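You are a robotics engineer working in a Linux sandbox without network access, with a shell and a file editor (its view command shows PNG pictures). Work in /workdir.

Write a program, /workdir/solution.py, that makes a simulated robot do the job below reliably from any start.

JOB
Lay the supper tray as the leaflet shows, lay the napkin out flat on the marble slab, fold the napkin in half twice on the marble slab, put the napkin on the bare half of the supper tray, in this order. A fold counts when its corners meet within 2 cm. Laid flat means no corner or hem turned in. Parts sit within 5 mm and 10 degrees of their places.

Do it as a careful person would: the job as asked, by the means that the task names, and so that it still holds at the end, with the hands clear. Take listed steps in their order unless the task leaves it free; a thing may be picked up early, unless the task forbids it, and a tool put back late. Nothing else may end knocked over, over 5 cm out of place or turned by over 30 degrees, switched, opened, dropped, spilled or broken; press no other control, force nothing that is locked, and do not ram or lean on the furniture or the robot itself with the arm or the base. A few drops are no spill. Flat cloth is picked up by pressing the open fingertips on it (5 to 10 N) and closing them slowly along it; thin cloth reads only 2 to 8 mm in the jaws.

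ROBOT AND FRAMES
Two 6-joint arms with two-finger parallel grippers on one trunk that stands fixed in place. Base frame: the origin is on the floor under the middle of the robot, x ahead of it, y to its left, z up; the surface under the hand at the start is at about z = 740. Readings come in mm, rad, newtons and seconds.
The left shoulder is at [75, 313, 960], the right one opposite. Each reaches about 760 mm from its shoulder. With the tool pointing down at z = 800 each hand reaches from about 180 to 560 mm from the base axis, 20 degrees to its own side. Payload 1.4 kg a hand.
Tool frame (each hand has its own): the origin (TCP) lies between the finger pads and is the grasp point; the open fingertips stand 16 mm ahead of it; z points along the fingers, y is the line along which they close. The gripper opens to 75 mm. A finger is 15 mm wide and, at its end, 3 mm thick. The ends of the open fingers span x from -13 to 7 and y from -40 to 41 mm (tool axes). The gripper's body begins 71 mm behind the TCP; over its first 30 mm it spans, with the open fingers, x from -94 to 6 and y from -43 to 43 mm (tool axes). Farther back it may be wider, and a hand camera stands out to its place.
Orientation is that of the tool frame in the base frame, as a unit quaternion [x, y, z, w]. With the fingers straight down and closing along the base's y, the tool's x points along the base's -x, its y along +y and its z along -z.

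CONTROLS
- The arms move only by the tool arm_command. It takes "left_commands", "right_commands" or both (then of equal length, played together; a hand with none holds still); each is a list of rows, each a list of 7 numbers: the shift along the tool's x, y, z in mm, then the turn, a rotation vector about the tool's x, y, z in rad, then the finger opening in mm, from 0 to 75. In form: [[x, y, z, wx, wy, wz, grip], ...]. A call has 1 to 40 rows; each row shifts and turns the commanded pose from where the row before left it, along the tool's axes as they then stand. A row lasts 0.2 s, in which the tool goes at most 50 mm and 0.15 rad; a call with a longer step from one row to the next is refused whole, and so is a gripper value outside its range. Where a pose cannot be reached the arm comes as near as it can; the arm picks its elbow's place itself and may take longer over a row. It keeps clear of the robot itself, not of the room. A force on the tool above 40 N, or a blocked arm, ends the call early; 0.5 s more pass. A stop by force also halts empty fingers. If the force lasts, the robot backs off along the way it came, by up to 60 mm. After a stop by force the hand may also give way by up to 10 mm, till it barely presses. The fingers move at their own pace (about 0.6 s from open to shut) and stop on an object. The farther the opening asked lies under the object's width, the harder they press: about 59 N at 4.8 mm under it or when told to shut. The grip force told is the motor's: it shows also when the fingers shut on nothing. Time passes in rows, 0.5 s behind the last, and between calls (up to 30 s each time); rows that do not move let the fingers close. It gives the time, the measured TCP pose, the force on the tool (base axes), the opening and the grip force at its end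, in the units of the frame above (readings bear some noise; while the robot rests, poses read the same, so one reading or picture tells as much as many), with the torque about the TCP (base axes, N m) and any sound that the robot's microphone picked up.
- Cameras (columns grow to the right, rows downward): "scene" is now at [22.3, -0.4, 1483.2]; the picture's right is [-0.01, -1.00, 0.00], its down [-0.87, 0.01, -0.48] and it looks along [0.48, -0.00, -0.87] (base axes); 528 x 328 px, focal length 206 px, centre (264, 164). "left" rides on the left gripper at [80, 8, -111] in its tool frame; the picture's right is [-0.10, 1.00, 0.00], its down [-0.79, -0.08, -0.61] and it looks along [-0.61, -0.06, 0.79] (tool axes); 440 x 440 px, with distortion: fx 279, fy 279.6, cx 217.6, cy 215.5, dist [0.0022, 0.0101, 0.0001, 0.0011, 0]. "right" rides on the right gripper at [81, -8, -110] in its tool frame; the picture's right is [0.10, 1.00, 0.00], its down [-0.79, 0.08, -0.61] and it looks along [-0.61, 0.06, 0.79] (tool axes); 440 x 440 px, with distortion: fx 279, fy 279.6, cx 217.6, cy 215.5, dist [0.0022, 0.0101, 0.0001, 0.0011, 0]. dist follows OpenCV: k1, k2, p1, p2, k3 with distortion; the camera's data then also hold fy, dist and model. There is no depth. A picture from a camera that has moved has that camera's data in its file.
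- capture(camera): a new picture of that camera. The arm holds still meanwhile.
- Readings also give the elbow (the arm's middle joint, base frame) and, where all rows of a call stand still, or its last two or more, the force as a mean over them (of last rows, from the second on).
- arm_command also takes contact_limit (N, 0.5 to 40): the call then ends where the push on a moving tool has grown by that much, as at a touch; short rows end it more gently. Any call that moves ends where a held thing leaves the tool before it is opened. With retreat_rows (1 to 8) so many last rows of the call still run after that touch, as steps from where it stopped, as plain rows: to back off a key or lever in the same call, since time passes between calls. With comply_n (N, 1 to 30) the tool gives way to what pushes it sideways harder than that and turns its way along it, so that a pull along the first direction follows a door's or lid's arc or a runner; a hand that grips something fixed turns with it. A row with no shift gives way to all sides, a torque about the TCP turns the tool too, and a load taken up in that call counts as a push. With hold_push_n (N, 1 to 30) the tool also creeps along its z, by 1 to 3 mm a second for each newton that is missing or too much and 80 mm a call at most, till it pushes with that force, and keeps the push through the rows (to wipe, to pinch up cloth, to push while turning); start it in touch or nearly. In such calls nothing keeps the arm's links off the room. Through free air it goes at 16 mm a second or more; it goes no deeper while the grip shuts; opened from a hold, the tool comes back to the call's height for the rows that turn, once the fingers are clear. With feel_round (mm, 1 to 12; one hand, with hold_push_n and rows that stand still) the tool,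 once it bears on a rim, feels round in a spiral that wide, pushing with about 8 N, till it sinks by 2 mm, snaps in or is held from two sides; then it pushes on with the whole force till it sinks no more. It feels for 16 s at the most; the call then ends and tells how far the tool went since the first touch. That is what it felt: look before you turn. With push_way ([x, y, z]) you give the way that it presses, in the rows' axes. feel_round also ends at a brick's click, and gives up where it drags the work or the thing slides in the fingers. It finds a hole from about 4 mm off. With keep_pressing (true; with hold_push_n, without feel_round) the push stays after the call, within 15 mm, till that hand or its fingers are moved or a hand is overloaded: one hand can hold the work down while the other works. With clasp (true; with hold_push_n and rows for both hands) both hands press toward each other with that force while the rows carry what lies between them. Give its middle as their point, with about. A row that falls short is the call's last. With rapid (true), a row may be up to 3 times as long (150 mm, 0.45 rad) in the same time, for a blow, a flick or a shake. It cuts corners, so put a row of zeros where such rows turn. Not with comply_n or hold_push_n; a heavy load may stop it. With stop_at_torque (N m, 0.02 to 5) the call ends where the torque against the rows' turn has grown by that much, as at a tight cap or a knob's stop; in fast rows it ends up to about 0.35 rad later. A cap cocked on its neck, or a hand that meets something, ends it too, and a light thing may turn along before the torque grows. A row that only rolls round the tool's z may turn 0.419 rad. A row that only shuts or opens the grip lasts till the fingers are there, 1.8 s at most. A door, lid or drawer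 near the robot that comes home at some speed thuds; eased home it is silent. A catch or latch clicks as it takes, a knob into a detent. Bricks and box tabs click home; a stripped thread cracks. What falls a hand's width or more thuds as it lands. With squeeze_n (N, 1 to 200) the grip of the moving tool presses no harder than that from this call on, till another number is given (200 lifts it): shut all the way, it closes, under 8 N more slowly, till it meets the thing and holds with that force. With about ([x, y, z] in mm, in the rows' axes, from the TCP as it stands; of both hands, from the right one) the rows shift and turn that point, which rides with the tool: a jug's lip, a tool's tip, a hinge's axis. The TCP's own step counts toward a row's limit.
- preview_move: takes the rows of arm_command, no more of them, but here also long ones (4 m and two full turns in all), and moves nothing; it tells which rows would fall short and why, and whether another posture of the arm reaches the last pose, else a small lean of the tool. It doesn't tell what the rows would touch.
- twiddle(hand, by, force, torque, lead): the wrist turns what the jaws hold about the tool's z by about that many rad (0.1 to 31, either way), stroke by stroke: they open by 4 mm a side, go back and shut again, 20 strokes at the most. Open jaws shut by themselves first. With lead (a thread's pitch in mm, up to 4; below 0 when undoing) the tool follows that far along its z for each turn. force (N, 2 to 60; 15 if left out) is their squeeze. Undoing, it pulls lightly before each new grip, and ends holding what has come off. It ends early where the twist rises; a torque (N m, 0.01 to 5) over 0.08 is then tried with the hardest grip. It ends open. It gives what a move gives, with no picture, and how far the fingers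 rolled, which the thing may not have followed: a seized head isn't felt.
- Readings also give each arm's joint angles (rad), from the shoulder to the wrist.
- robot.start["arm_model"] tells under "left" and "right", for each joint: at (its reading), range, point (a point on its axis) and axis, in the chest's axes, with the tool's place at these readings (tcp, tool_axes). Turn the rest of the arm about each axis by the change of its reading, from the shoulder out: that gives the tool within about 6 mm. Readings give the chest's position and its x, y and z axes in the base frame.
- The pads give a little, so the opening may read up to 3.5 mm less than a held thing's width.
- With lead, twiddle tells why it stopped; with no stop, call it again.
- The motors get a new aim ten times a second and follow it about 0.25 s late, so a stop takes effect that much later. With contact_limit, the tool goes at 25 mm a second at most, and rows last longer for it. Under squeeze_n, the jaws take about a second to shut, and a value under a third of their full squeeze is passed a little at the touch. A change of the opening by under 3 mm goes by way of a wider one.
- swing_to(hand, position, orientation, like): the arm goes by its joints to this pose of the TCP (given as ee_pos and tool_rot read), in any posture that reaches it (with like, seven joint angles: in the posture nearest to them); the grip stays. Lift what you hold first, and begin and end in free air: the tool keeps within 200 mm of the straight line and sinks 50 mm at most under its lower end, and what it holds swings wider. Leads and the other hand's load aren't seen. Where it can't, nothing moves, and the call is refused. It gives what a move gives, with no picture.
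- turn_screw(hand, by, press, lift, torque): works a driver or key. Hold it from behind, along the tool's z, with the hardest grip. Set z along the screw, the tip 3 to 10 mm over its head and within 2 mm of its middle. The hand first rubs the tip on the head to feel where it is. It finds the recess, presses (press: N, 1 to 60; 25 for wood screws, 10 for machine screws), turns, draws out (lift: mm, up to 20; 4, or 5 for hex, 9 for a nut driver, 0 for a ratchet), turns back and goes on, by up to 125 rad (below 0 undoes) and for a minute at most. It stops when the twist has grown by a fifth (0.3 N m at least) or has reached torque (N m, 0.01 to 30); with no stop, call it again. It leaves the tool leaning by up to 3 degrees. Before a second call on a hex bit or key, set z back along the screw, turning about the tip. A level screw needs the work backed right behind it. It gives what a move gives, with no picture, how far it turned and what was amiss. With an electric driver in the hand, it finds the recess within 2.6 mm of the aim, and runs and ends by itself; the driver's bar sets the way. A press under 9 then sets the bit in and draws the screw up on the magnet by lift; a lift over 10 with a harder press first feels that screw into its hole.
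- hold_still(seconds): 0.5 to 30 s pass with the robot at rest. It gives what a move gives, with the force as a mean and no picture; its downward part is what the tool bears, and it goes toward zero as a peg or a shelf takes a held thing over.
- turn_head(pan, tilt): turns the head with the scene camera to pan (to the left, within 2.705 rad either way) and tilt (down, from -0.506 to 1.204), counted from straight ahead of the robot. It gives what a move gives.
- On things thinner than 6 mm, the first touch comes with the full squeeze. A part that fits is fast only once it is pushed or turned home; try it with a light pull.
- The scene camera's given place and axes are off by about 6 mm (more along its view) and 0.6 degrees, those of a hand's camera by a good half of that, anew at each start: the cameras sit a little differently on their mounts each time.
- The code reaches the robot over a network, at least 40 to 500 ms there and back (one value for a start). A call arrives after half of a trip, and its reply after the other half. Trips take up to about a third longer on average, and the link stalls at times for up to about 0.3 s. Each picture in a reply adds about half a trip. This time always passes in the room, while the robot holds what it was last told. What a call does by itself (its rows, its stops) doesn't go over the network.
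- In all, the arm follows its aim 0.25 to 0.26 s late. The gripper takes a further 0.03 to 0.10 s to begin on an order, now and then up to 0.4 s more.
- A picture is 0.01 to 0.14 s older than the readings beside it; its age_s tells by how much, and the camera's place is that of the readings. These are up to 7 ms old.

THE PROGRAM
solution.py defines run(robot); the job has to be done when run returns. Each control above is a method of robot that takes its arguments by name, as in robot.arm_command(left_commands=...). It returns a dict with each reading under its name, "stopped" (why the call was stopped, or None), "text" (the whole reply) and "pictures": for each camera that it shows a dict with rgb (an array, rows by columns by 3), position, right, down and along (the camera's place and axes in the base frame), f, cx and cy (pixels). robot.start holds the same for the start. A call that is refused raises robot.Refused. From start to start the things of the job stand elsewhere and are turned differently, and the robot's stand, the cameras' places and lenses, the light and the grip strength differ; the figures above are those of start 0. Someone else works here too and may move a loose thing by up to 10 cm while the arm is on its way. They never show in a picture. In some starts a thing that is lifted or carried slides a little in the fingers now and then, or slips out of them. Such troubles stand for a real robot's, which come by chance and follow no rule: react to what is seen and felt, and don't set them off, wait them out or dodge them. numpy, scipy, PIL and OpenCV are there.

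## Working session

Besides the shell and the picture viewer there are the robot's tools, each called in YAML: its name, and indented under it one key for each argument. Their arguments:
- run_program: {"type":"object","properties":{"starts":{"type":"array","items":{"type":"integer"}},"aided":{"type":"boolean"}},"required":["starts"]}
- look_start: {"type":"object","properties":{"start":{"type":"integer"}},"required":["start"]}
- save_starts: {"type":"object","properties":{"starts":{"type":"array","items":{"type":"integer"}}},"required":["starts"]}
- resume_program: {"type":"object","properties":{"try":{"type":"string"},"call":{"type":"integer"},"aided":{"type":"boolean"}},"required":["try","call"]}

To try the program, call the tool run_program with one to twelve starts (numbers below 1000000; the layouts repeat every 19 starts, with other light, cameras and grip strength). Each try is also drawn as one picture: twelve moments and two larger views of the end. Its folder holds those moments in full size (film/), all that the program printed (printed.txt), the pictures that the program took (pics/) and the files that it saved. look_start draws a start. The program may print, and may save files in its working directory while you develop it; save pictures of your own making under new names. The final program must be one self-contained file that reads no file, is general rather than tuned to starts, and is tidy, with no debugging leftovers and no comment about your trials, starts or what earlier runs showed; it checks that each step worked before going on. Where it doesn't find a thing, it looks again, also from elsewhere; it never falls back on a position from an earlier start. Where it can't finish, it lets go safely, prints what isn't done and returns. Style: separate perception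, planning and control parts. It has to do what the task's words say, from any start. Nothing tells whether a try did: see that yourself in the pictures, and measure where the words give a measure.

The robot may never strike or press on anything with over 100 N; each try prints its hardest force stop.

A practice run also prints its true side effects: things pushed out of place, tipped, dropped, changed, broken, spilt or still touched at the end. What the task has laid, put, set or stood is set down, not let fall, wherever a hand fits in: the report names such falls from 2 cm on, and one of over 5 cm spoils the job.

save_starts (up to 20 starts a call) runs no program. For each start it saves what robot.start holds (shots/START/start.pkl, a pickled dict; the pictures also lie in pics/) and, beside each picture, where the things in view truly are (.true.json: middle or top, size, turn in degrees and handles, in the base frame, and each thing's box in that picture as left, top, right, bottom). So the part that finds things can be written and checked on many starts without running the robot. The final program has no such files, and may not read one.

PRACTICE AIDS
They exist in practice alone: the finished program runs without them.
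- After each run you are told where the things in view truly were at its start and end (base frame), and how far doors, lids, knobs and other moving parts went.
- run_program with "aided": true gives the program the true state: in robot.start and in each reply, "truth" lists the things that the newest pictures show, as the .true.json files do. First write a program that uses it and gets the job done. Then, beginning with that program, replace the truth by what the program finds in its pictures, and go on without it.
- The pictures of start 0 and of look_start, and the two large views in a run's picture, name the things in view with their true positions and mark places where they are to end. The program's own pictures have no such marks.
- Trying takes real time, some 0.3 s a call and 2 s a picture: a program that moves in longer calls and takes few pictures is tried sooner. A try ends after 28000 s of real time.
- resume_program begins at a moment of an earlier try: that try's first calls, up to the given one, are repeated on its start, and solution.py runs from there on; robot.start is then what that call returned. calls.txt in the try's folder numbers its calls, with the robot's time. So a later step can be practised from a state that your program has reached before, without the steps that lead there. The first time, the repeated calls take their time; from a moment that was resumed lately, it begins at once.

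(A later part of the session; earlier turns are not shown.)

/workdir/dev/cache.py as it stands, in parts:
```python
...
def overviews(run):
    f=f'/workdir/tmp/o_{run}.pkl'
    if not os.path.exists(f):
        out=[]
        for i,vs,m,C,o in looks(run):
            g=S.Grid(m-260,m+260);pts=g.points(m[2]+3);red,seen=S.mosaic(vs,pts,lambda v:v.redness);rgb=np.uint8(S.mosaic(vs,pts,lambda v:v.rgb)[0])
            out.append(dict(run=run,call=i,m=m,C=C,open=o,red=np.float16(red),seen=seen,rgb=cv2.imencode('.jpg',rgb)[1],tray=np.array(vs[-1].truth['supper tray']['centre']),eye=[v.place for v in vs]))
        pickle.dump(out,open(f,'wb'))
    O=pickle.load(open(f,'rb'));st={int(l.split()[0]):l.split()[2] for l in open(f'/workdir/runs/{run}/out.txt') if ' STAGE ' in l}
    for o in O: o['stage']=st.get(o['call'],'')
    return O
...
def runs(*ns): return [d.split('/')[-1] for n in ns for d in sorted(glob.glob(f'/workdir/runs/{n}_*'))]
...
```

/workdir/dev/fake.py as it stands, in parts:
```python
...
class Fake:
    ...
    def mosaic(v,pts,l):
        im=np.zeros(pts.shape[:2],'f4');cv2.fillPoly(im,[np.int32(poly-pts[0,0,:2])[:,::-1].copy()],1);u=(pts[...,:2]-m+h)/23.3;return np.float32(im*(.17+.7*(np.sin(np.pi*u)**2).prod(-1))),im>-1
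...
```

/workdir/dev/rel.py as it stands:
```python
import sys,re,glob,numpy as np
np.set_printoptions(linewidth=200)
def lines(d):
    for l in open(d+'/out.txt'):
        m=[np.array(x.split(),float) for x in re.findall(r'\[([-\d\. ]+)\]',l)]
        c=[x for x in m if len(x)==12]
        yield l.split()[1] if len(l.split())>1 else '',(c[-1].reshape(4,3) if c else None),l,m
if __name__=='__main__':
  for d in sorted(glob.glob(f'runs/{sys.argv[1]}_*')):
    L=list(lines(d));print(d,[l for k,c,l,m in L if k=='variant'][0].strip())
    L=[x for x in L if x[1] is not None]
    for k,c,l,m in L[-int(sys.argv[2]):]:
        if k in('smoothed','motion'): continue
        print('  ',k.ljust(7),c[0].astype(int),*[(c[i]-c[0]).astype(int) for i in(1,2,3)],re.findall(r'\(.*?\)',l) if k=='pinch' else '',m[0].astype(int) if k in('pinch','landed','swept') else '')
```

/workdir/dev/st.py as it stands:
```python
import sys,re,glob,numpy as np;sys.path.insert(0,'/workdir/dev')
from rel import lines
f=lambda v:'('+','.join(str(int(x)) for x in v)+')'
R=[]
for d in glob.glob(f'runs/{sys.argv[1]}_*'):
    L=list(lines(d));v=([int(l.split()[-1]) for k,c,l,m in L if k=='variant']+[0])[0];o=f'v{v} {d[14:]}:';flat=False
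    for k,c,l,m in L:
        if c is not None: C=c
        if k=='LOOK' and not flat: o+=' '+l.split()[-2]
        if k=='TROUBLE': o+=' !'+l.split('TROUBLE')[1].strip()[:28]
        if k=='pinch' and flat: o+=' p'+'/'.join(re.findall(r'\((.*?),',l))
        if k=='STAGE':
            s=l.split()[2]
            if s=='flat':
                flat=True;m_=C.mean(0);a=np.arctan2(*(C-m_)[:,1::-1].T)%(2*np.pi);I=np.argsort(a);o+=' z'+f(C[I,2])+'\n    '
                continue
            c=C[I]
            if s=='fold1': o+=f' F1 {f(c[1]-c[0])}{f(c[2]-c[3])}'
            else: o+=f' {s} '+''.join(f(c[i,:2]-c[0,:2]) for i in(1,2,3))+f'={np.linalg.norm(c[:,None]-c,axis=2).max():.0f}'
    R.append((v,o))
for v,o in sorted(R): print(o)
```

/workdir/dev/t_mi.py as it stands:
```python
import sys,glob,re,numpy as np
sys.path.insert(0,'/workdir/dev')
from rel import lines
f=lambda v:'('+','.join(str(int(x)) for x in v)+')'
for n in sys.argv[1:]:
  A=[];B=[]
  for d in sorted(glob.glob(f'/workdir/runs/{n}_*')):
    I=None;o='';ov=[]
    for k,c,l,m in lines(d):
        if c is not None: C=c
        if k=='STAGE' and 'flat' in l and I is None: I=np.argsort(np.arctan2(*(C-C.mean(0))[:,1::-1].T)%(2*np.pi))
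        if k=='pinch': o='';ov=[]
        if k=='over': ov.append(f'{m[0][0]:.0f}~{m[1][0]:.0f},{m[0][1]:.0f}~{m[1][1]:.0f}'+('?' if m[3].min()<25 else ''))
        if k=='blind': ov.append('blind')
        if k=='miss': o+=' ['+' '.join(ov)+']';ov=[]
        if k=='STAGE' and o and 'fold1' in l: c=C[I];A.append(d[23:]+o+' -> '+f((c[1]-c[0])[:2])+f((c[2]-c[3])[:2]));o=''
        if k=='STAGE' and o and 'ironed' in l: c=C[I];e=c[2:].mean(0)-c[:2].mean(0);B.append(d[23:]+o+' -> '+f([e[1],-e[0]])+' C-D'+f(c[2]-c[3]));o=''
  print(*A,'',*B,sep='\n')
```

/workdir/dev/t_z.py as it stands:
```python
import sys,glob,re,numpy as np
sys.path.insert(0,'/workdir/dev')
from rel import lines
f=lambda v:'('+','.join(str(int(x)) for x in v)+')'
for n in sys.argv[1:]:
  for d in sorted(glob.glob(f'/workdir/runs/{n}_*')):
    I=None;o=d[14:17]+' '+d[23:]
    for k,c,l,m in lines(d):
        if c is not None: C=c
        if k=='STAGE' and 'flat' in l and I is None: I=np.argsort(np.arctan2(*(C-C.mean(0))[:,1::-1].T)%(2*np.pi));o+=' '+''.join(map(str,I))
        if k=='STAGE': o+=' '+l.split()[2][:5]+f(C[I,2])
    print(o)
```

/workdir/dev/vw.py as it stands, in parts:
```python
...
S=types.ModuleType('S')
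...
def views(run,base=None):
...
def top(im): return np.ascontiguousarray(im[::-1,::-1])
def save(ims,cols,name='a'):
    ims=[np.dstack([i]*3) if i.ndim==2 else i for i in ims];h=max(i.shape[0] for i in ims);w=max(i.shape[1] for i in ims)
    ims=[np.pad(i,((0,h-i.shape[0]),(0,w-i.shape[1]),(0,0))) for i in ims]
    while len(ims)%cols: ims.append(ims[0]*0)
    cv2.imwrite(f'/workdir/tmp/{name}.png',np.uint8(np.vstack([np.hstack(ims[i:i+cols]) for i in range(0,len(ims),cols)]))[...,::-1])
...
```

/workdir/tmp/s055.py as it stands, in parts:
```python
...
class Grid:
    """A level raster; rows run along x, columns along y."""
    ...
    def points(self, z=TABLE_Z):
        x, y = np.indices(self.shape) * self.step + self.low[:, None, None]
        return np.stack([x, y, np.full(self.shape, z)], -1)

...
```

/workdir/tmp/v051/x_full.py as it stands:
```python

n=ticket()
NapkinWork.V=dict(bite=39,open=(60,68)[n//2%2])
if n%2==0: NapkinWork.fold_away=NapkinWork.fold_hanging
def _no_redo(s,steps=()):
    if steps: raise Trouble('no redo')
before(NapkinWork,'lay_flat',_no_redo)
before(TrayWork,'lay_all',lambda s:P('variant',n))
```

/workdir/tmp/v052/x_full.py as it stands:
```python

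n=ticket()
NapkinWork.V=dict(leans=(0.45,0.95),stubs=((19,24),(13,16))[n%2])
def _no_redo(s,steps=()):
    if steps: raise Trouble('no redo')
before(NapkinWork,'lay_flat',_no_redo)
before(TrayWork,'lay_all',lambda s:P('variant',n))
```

```bash
cd /workdir; python3 dev/st.py 056; python3 dev/t_mi.py 056; python3 dev/t_i.py 056; python3 dev/t_z.py 056 | sed 's/flat([^)]*)//; s/ 0123//'
```

```text
v0 748: 0.32 0.39 0.95 0.96 0.96 z(2,12,1,19)
     p1.6/1.8 F1 (0,2,4)(-9,13,6) p2.3 fold2 (-1,2)(-15,4)(-13,-8)=21 ironed (0,2)(-6,6)(-7,5)=9 corner (0,2)(-6,7)(-5,5)=9 p1.8 tray (-1,2)(-4,4)(-3,1)=6
v1 744: 0.32 0.43 0.85 0.96 z(6,17,1,19)
     p1.8/1.8 F1 (-6,8,0)(3,1,4) p2.3 fold2 (-6,7)(-13,30)(-8,3)=33 ironed (-6,6)(-13,30)(-3,3)=33 ironed (-6,6)(-13,30)(-2,5)=33 ironed (-7,6)(-14,30)(-2,6)=33 p2.1 tray (-8,2)(-22,18)(-1,-1)=28
v2 729: 0.32 0.4 0.96 0.95 0.96 z(1,13,6,16)
     p1.6/1.9 F1 (-2,0,2)(-70,-3,-1) p1.9/2.2 F1 (20,-8,0)(4,-28,8) p2.2 fold2 (20,-10)(-15,38)(4,-11)=59 ironed (20,-11)(-13,37)(5,-12)=58 ironed (20,-11)(-13,37)(6,-13)=58 ironed (20,-11)(-12,37)(7,-12)=58 p1.9 tray (18,-10)(-20,31)(15,-1)=58
v3 767: 0.32 0.42 0.74 0.79 0.81 0.75
v4 781: 0.32 0.45 0.77 0.87 0.95 z(11,15,10,19)
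     p1.9/1.9 F1 (5,-8,-2)(-1,6,1) p3.8 fold2 (4,-8)(-12,-3)(-10,-5)=24 ironed (4,-8)(-10,6)(-3,-1)=21 corner (4,-8)(-10,6)(-4,-1)=21 p1.9 tray (4,-5)(-13,-1)(-4,-12)=21
v5 749: 0.32 0.47 !the fingers closed on nothin 0.49 0.87 0.97 z(5,17,4,11)
     !the fingers closed on nothin p1.8/1.8 F1 (-1,-1,1)(-1,-2,0) p2.4 fold2 (-1,2)(3,-22)(-15,-21)=37 ironed (-2,2)(7,4)(11,-2)=14 corner (-2,2)(7,4)(13,0)=15 p2.4 tray (-2,4)(8,-1)(9,-3)=13
v6 743: 0.32 0.46 0.88 0.97 0.98 z(6,12,1,6)
     p1.7/1.7 F1 (-2,4,1)(-3,-1,5) p3.1 fold2 (-1,3)(-8,6)(-8,-7)=19 ironed (-1,3)(-5,9)(-4,-5)=14 corner (-2,3)(-5,10)(-4,-5)=16 p2.4 tray (-3,3)(-6,4)(-3,-14)=18
v7 762: 0.32 0.38 0.93 0.97 z(18,15,1,15)
     p1.4/1.6 F1 (2,1,1)(1,3,11) p9.5/2.2 F1 (-8,5,0)(2,6,7) p2.9 fold2 (-8,5)(-10,33)(-13,15)=34 ironed (-9,5)(-6,34)(-3,25)=35 corner (-8,5)(-5,34)(-4,28)=34 p2.0 tray (-10,3)(-8,27)(-6,20)=31
v8 730: 0.32 0.44 0.85 0.93 0.95 z(3,15,1,17)
     !the fingers closed on nothin p1.7/1.7 F1 (1,2,1)(2,2,1) p2.8 fold2 (0,3)(-14,7)(-30,-33)=58 ironed (1,2)(-12,8)(-13,10)=17 corner (1,2)(-11,8)(-12,11)=17 p2.5 tray (0,2)(-13,5)(-16,2)=17
v9 763: 0.32 0.4 0.95 0.97 0.98 z(5,13,1,12)
     p1.7/1.4 F1 (2,-2,0)(-6,-2,3) p2.3 fold2 (3,-2)(10,9)(21,-24)=35 ironed (4,-3)(17,7)(24,-23)=33 corner (4,-3)(18,8)(27,-17)=32 even (5,-3)(23,6)(36,-15)=39 even (4,-5)(25,5)(38,-16)=41 even (3,-5)(25,3)(34,-17)=38 p2.2 tray (6,-3)(26,3)(36,-12)=38
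729 [10~10,-6~-4 22~29,-32~-24?] [-0~-3,-4~-1 8~15,15~10?] [-3~-5,-6~-3 2~10,25~19] -> (-2,0)(-70,-3)
730 [-4~-10,13~9 9~7,-6~0] [3~0,12~12 6~5,-8~-3] [0~-3,11~10 1~5,-10~-6] -> (1,2)(2,2)
743 [-0~-3,3~0 6~2,-5~-6] [1~-5,2~1 7~5,-16~-16] [-1~-8,-4~-3 3~12,-15~-15] -> (-2,4)(-3,-1)
744 [-8~-12,1~-3 -5~3,4~-7] [-4~-3,1~-4 3~12,-23~-15] -> (-6,8)(3,1)
748 [12~12,-7~-9 21~24,-33~-22] [3~-1,-6~-6 8~10,22~19?] [4~2,-9~-6 3~3,20~18] -> (0,2)(-9,13)
749 [-1~-8,15~7 -3~3,4~-4] -> (-1,-1)(-1,-2)
762 [-7~-8,1~-1 4~6,22~21] [2~-7,-5~-7 9~7,-17~-24] [1~-8,-6~-7 5~1,-11~-18] -> (2,1)(1,3)
763 [-6~-13,3~0 3~7,-21~-18] [0~-3,-3~-6 6~14,-27~-19?] -> (2,-2)(-6,-2)
781 [3~0,-4~-7 10~8,-1~4?] [4~2,-9~-10 6~7,-17~-9] [2~-2,-9~-10 3~10,-18~-9] -> (5,-8)(-1,6)

729 [-22~-14,-25~-13] [-1~2,-5~-1] [-2~0,8~7] [-3~0,-3~1] -> (18,14) C-D(-18,49,0)
730 [11~17,-4~4] [2~5,-7~0] [1~5,-0~4] -> (8,13) C-D(1,-2,-1)
743 [-2~8,-12~-3] [22~10,-7~1] [-17~-7,3~1] [-1~10,-3~3] -> (0,4) C-D(-1,14,2)
744 [-12~-8,-14~-6] [10~14,8~7] [-1~5,-4~0] -> (13,5) C-D(-10,27,-6)
748 [2~3,-5~-1] [1~2,-2~4] -> (4,6) C-D(1,1,-2)
749 [15~17,3~13] [3~3,3~-6] -> (0,-10) C-D(-4,6,-2)
762 [-36~-29,-11~-3] [-17~-7,19~16] [7~0,-15~-6] [-14~-10,3~6] -> (27,0) C-D(-3,9,-3)
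763 [7~13,6~-3] [-3~3,-3~-12] -> (-6,-18) C-D(-7,30,-1)
781 [-3~5,-10~0] [-3~2,-2~4] -> (6,8) C-D(-7,7,4)
         op yaw tlt| C-tip flat | D-tip flat | C pinch    | D pinch    | C w1       | D w1       | tf |C-B end |D-C end
056 729  22  -9   0|  51 -35  17|  47  -7   9|  33  -7  37|  49   4   6|  34   1  37|  50   8  -3|  -7| -35  48|  19 -49 223
056 730  28  -1   0|  57 -42  12|  55 -44  11|  49 -25  12|  37 -32  12|  49 -27  11|  37 -33  11| -38| -14   4| -16 -40 221
056 743  31  -2   0|  53 -42  11|  56 -41   6|  56 -19  19|  50 -28  10|  58 -12  17|  51 -25   9| -33|  -7   3|   0 -13 189
056 744  23  -2   0|  53 -28  13|  50 -29   9|  41 -18  18|  36 -17  11|  45 -15  15|  42 -14   8| -38|  -7  23|   5 -27 168
056 748  23   0   0|  44 -13  21|  53 -26  15|  41   0  27|  42 -14  13|  42   0  27|  42 -13  13| -42| -14   2|   2 -12 202
056 749  24   0   0|  61 -39   7|  62 -37   7|  51 -17  13|  29 -20   5|  49 -19  12|  27 -21   4| -51|   4 -24| -18   1 184
056 762  29   2   0|  61 -27  16|  59 -33   9|  38  -5  40|  45 -15   0|  39  -2  38|  43 -16   3| -14|  -2  28|  -3 -18 201
056 763  23   2   0|  53 -25  11|  59 -23   8|  40   0  22|  46 -12   5|  39   2  21|  41 -15   8| -50|   7  11|  11 -33 189
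056 781  38   2   0|  57 -36  10|  58 -42   9|  43 -25  19|  38 -27  20|  53 -20  13|  47 -25  19| -18| -16   5|   2  -2 190
056 729  fold1(1,3,16,17) fold1(1,1,17,9) fold2(1,1,1,1) irone(1,1,1,1) irone(1,1,1,1) irone(1,1,1,1) tray(9,9,23,9)
056 730  fold1(1,2,12,11) fold2(1,2,8,37) irone(1,1,3,4) corne(1,2,4,5) tray(9,9,12,13)
056 743  fold1(1,2,11,6) fold2(1,1,11,15) irone(1,1,7,5) corne(1,1,1,5) tray(9,9,10,13)
056 744  fold1(1,1,13,9) fold2(1,1,1,9) irone(1,1,1,7) irone(1,1,1,7) irone(1,1,1,6) tray(9,9,10,13)
056 748  fold1(1,5,21,15) fold2(1,1,1,15) irone(1,1,1,3) corne(1,1,1,3) tray(9,9,10,13)
056 749  fold1(1,2,7,7) fold2(1,1,29,27) irone(1,1,1,3) corne(1,1,1,3) tray(9,9,9,11)
056 762  fold1(3,4,20,9) fold1(3,3,16,9) fold2(2,1,1,4) irone(2,1,1,4) corne(1,1,1,2) tray(11,10,23,22)
056 763  fold1(4,4,11,8) fold2(1,1,1,6) irone(1,1,1,2) corne(1,1,1,1) even(1,1,1,1) even(1,1,1,1) even(1,1,1,1) tray(11,10,24,9)
056 767
056 781  fold1(6,4,10,9) fold2(2,2,19,14) irone(2,1,9,5) corne(2,1,9,5) tray(10,10,21,12)
```

```bash
cd /workdir/dev; cat > t_pk6.py <<'E'
from cache import *
from rel import lines
ims=[]
for r in runs(sys.argv[1]):
    V=None
    for k,c,l,m in lines('/workdir/runs/'+r):
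        if k=='over': ov=m
        if k=='miss' and len(m[0])==1:
            V=V or views(r);n=int(l.split()[0]);v=V[max(j for j in V if j<=n)];tip=m[1]+[0,0,740]
            p=S.Grid(tip-[100,135,0],tip+[100,65,0]).points(749);im=cv2.resize(top(np.uint8(S.mosaic([v],p,lambda v:v.rgb)[0])),None,fx=1.3,fy=1.3)
            cv2.putText(im,f'{r[9:]} {ov[0][0]:.0f}~{ov[1][0]:.0f} {ov[0][1]:.0f}~{ov[1][1]:.0f}',(3,im.shape[0]-4),0,.5,(0,0,255),2);cv2.putText(im,f'{tip[0]:.0f} {tip[1]:.0f}',(3,14),0,.5,(0,255,255),1);ims.append(im)
save(ims,6)
E
python3 t_pk6.py 056; cp ../tmp/a.png ../tmp/b.png; python3 sv.py 056 fold1,fold2,ironed,tray 105 165 .85 8
```

```text
(no output)
```

View /workdir/tmp/b.png

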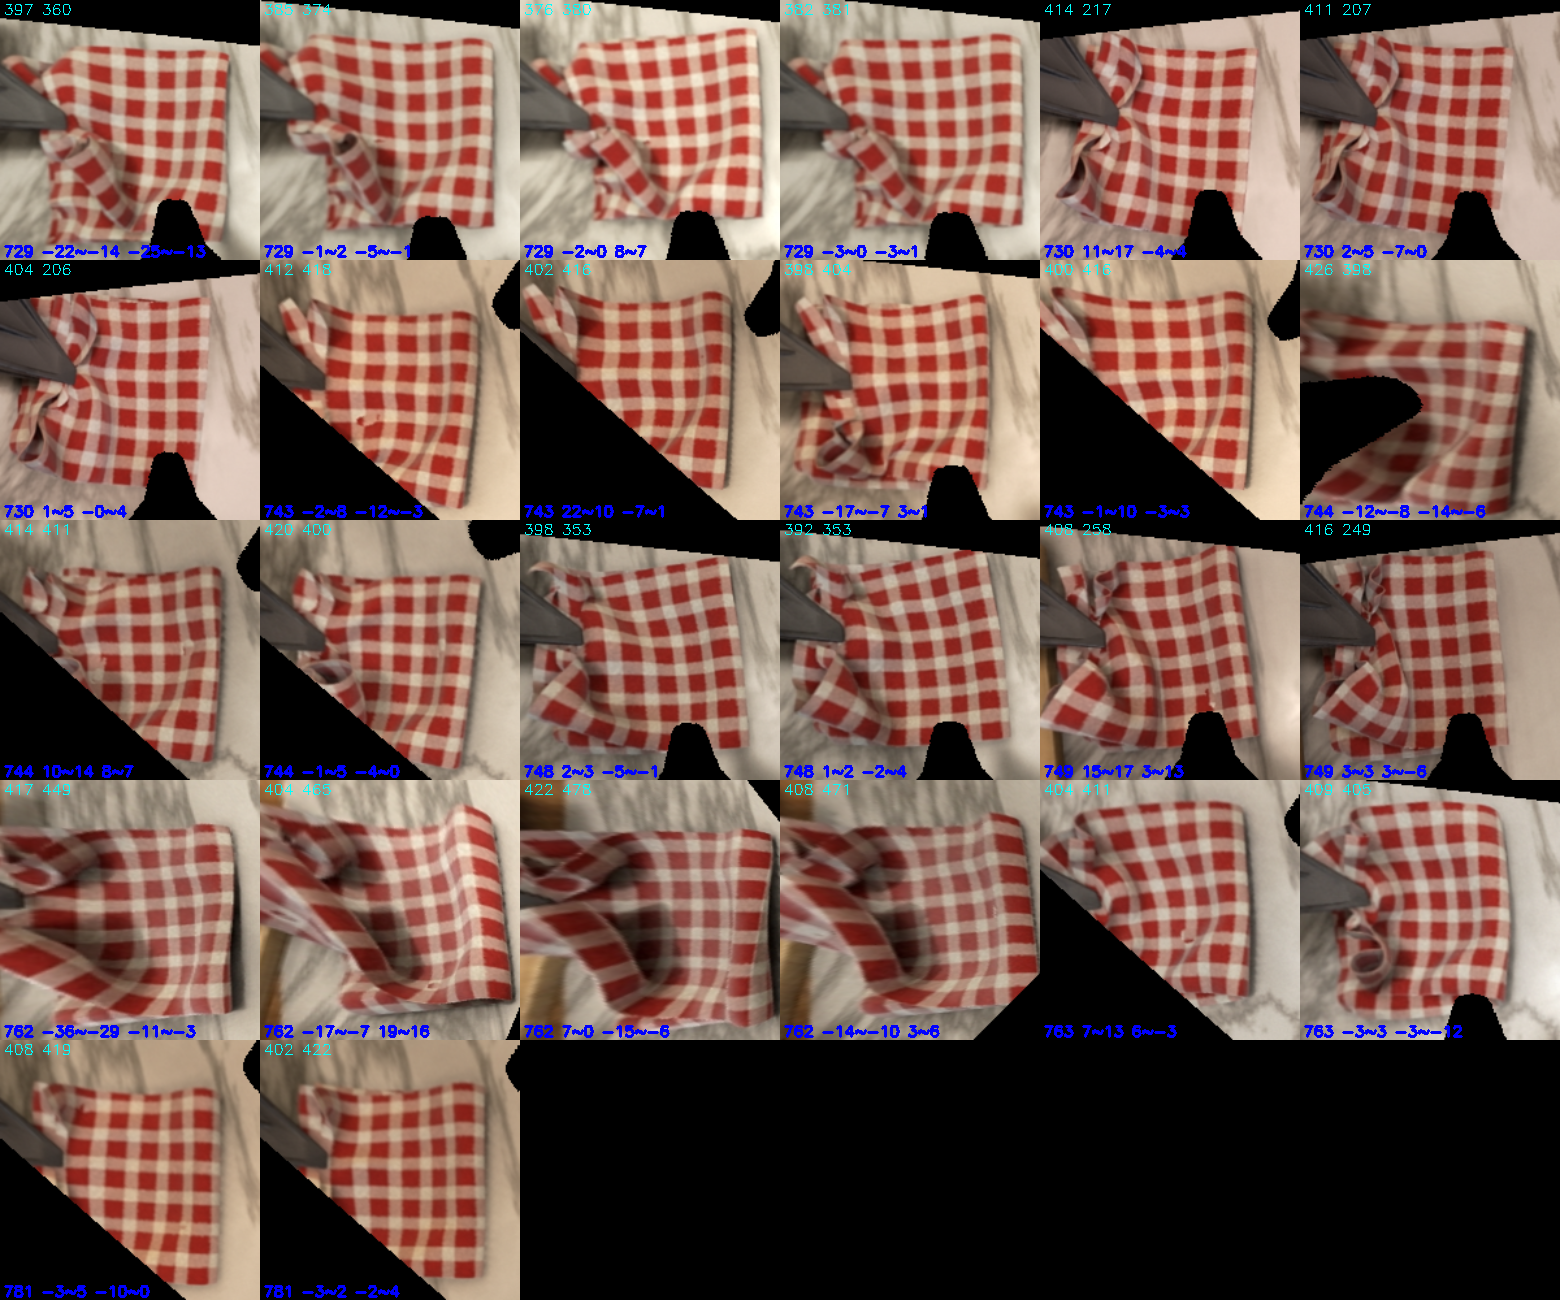

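View /workdir/tmp/a.png

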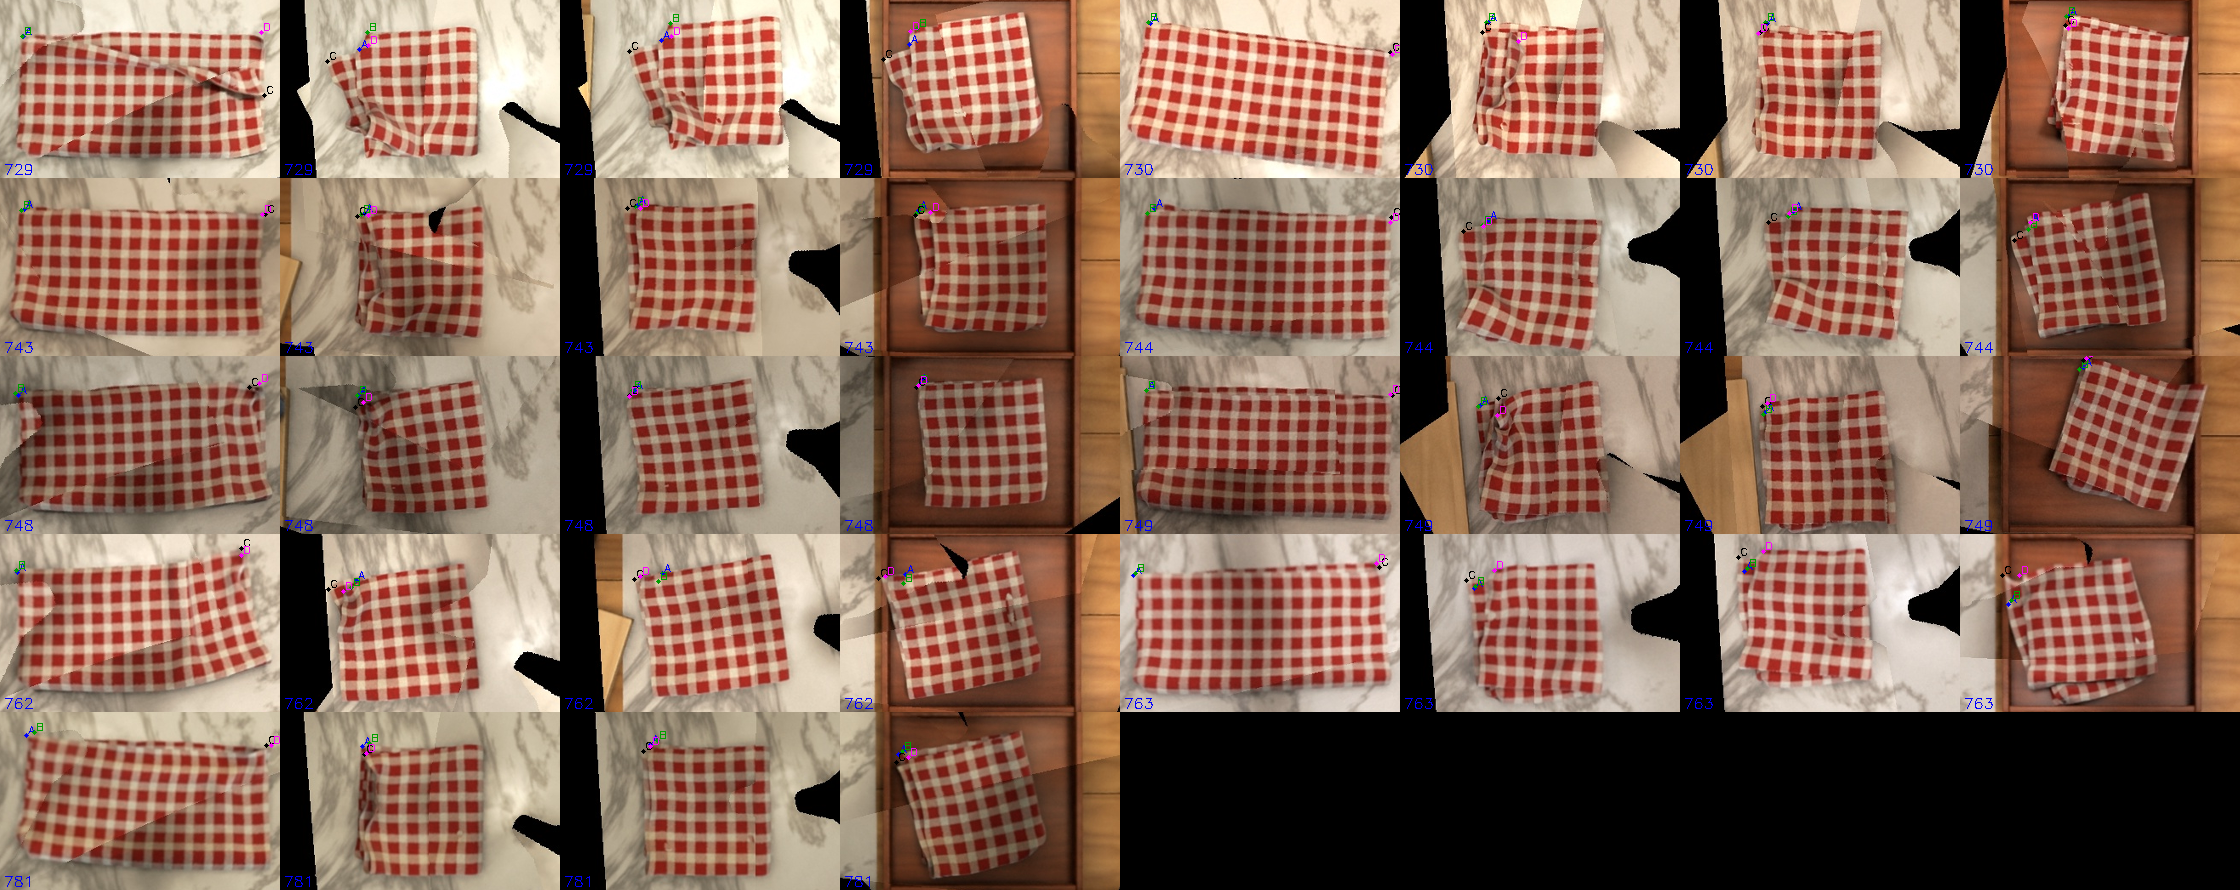

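```bash
cd /workdir; ls; ls dev; wc -l dev/p*.py; cat b.sh dev/b.sh 2>/dev/null; cat dev/x_full.py dev/x_cloth.py
```

```text
__pycache__
b.sh
dev
mont.py
pics
runs
shots
solution.py
start0
tab.py
tmp
ba.py
bundle.py
cache.py
devlog.py
ed.py
f1.py
fake.py
fake2.py
fit.py
fit2.py
fl.py
fr.py
g.sh
kin0.py
lag.py
land.py
lays.py
lg.py
ov.py
oz.py
p0_geometry.py
p1_views.py
p2_things.py
p3_napkin.py
p4_planning.py
p5_a_itemplan.py
p5_clothplan.py
p6_control.py
p7_hands.py
p8_items.py
p9_cloth.py
p9z_job.py
pv.py
pz.py
reg.py
reg2.py
rel.py
resid.py
sets.py
st.py
stiff.py
stops.py
sv.py
t_drag.py
t_elev.py
t_even.py
t_f1.py
t_f2.py
t_fan.py
t_find.py
t_flip.py
t_g.py
t_gap.py
t_h.py
t_hang.py
t_hold.py
t_i.py
t_items.py
t_j.py
t_m.py
t_m2.py
t_m3.py
t_mi.py
t_mot.py
t_mot2.py
t_on.py
t_os.py
t_p2.py
t_p3.py
t_ph.py
t_pk.py
t_pk2.py
t_pk3.py
t_pk4.py
t_pk5.py
t_pk6.py
t_plan.py
t_plan2.py
t_prof.py
t_rot.py
t_rw.py
t_seat.py
t_st.py
t_table.py
t_top.py
t_top2.py
t_top3.py
t_tr.py
t_tr2.py
t_tr3.py
t_tray.py
t_tray2.py
t_ver.py
t_ver2.py
t_w.py
t_y.py
t_y2.py
t_z.py
vw.py
wp.py
wq.py
x_base.py
x_cal.py
x_close.py
x_cloth.py
x_clothlib.py
x_f2.py
x_full.py
x_hang.py
x_items.py
x_lib2.py
x_meas.py
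x_pin.py
x_prev.py
x_shuf.py
   284 dev/p0_geometry.py
   271 dev/p1_views.py
   325 dev/p2_things.py
   265 dev/p3_napkin.py
   127 dev/p4_planning.py
    91 dev/p5_a_itemplan.py
   110 dev/p5_clothplan.py
   178 dev/p6_control.py
   179 dev/p7_hands.py
   244 dev/p8_items.py
   417 dev/p9_cloth.py
    60 dev/p9z_job.py
    14 dev/pv.py
    21 dev/pz.py
  2586 total
cd /workdir/dev; cat p[0-9]*.py x_base.py "$@" devlog.py > ../solution.py; python3 -m py_compile ../solution.py; date
rm -rf /workdir/tmp/lock*

n=ticket()
def _no_redo(s,steps=()):
    if steps: raise Trouble('no redo')
def _cap(s,*a):
    if CAP and DEV.calls()>CAP and not hasattr(s,'flat'): raise Trouble('cap')
CAP=0
before(NapkinWork,'lay_flat',_no_redo)
before(NapkinWork,'look',_cap)
before(TrayWork,'lay_all',lambda s:P('variant',n))
def _corner(s):
    f=s.napkin.frame();o=unit(f[2]-f[0]);s.stroke(f[2]-66*o+2*UP,o);s.look(s.napkin.middle,(95,95));P('STAGE corner')
before(NapkinWork,'even_up',_corner)

def run(robot):
    H,W=setup(robot);P('variant',n);W.lay_flat();W.fold_twice();W.put_on(W.tray);quiet(H)
CAP=175
```

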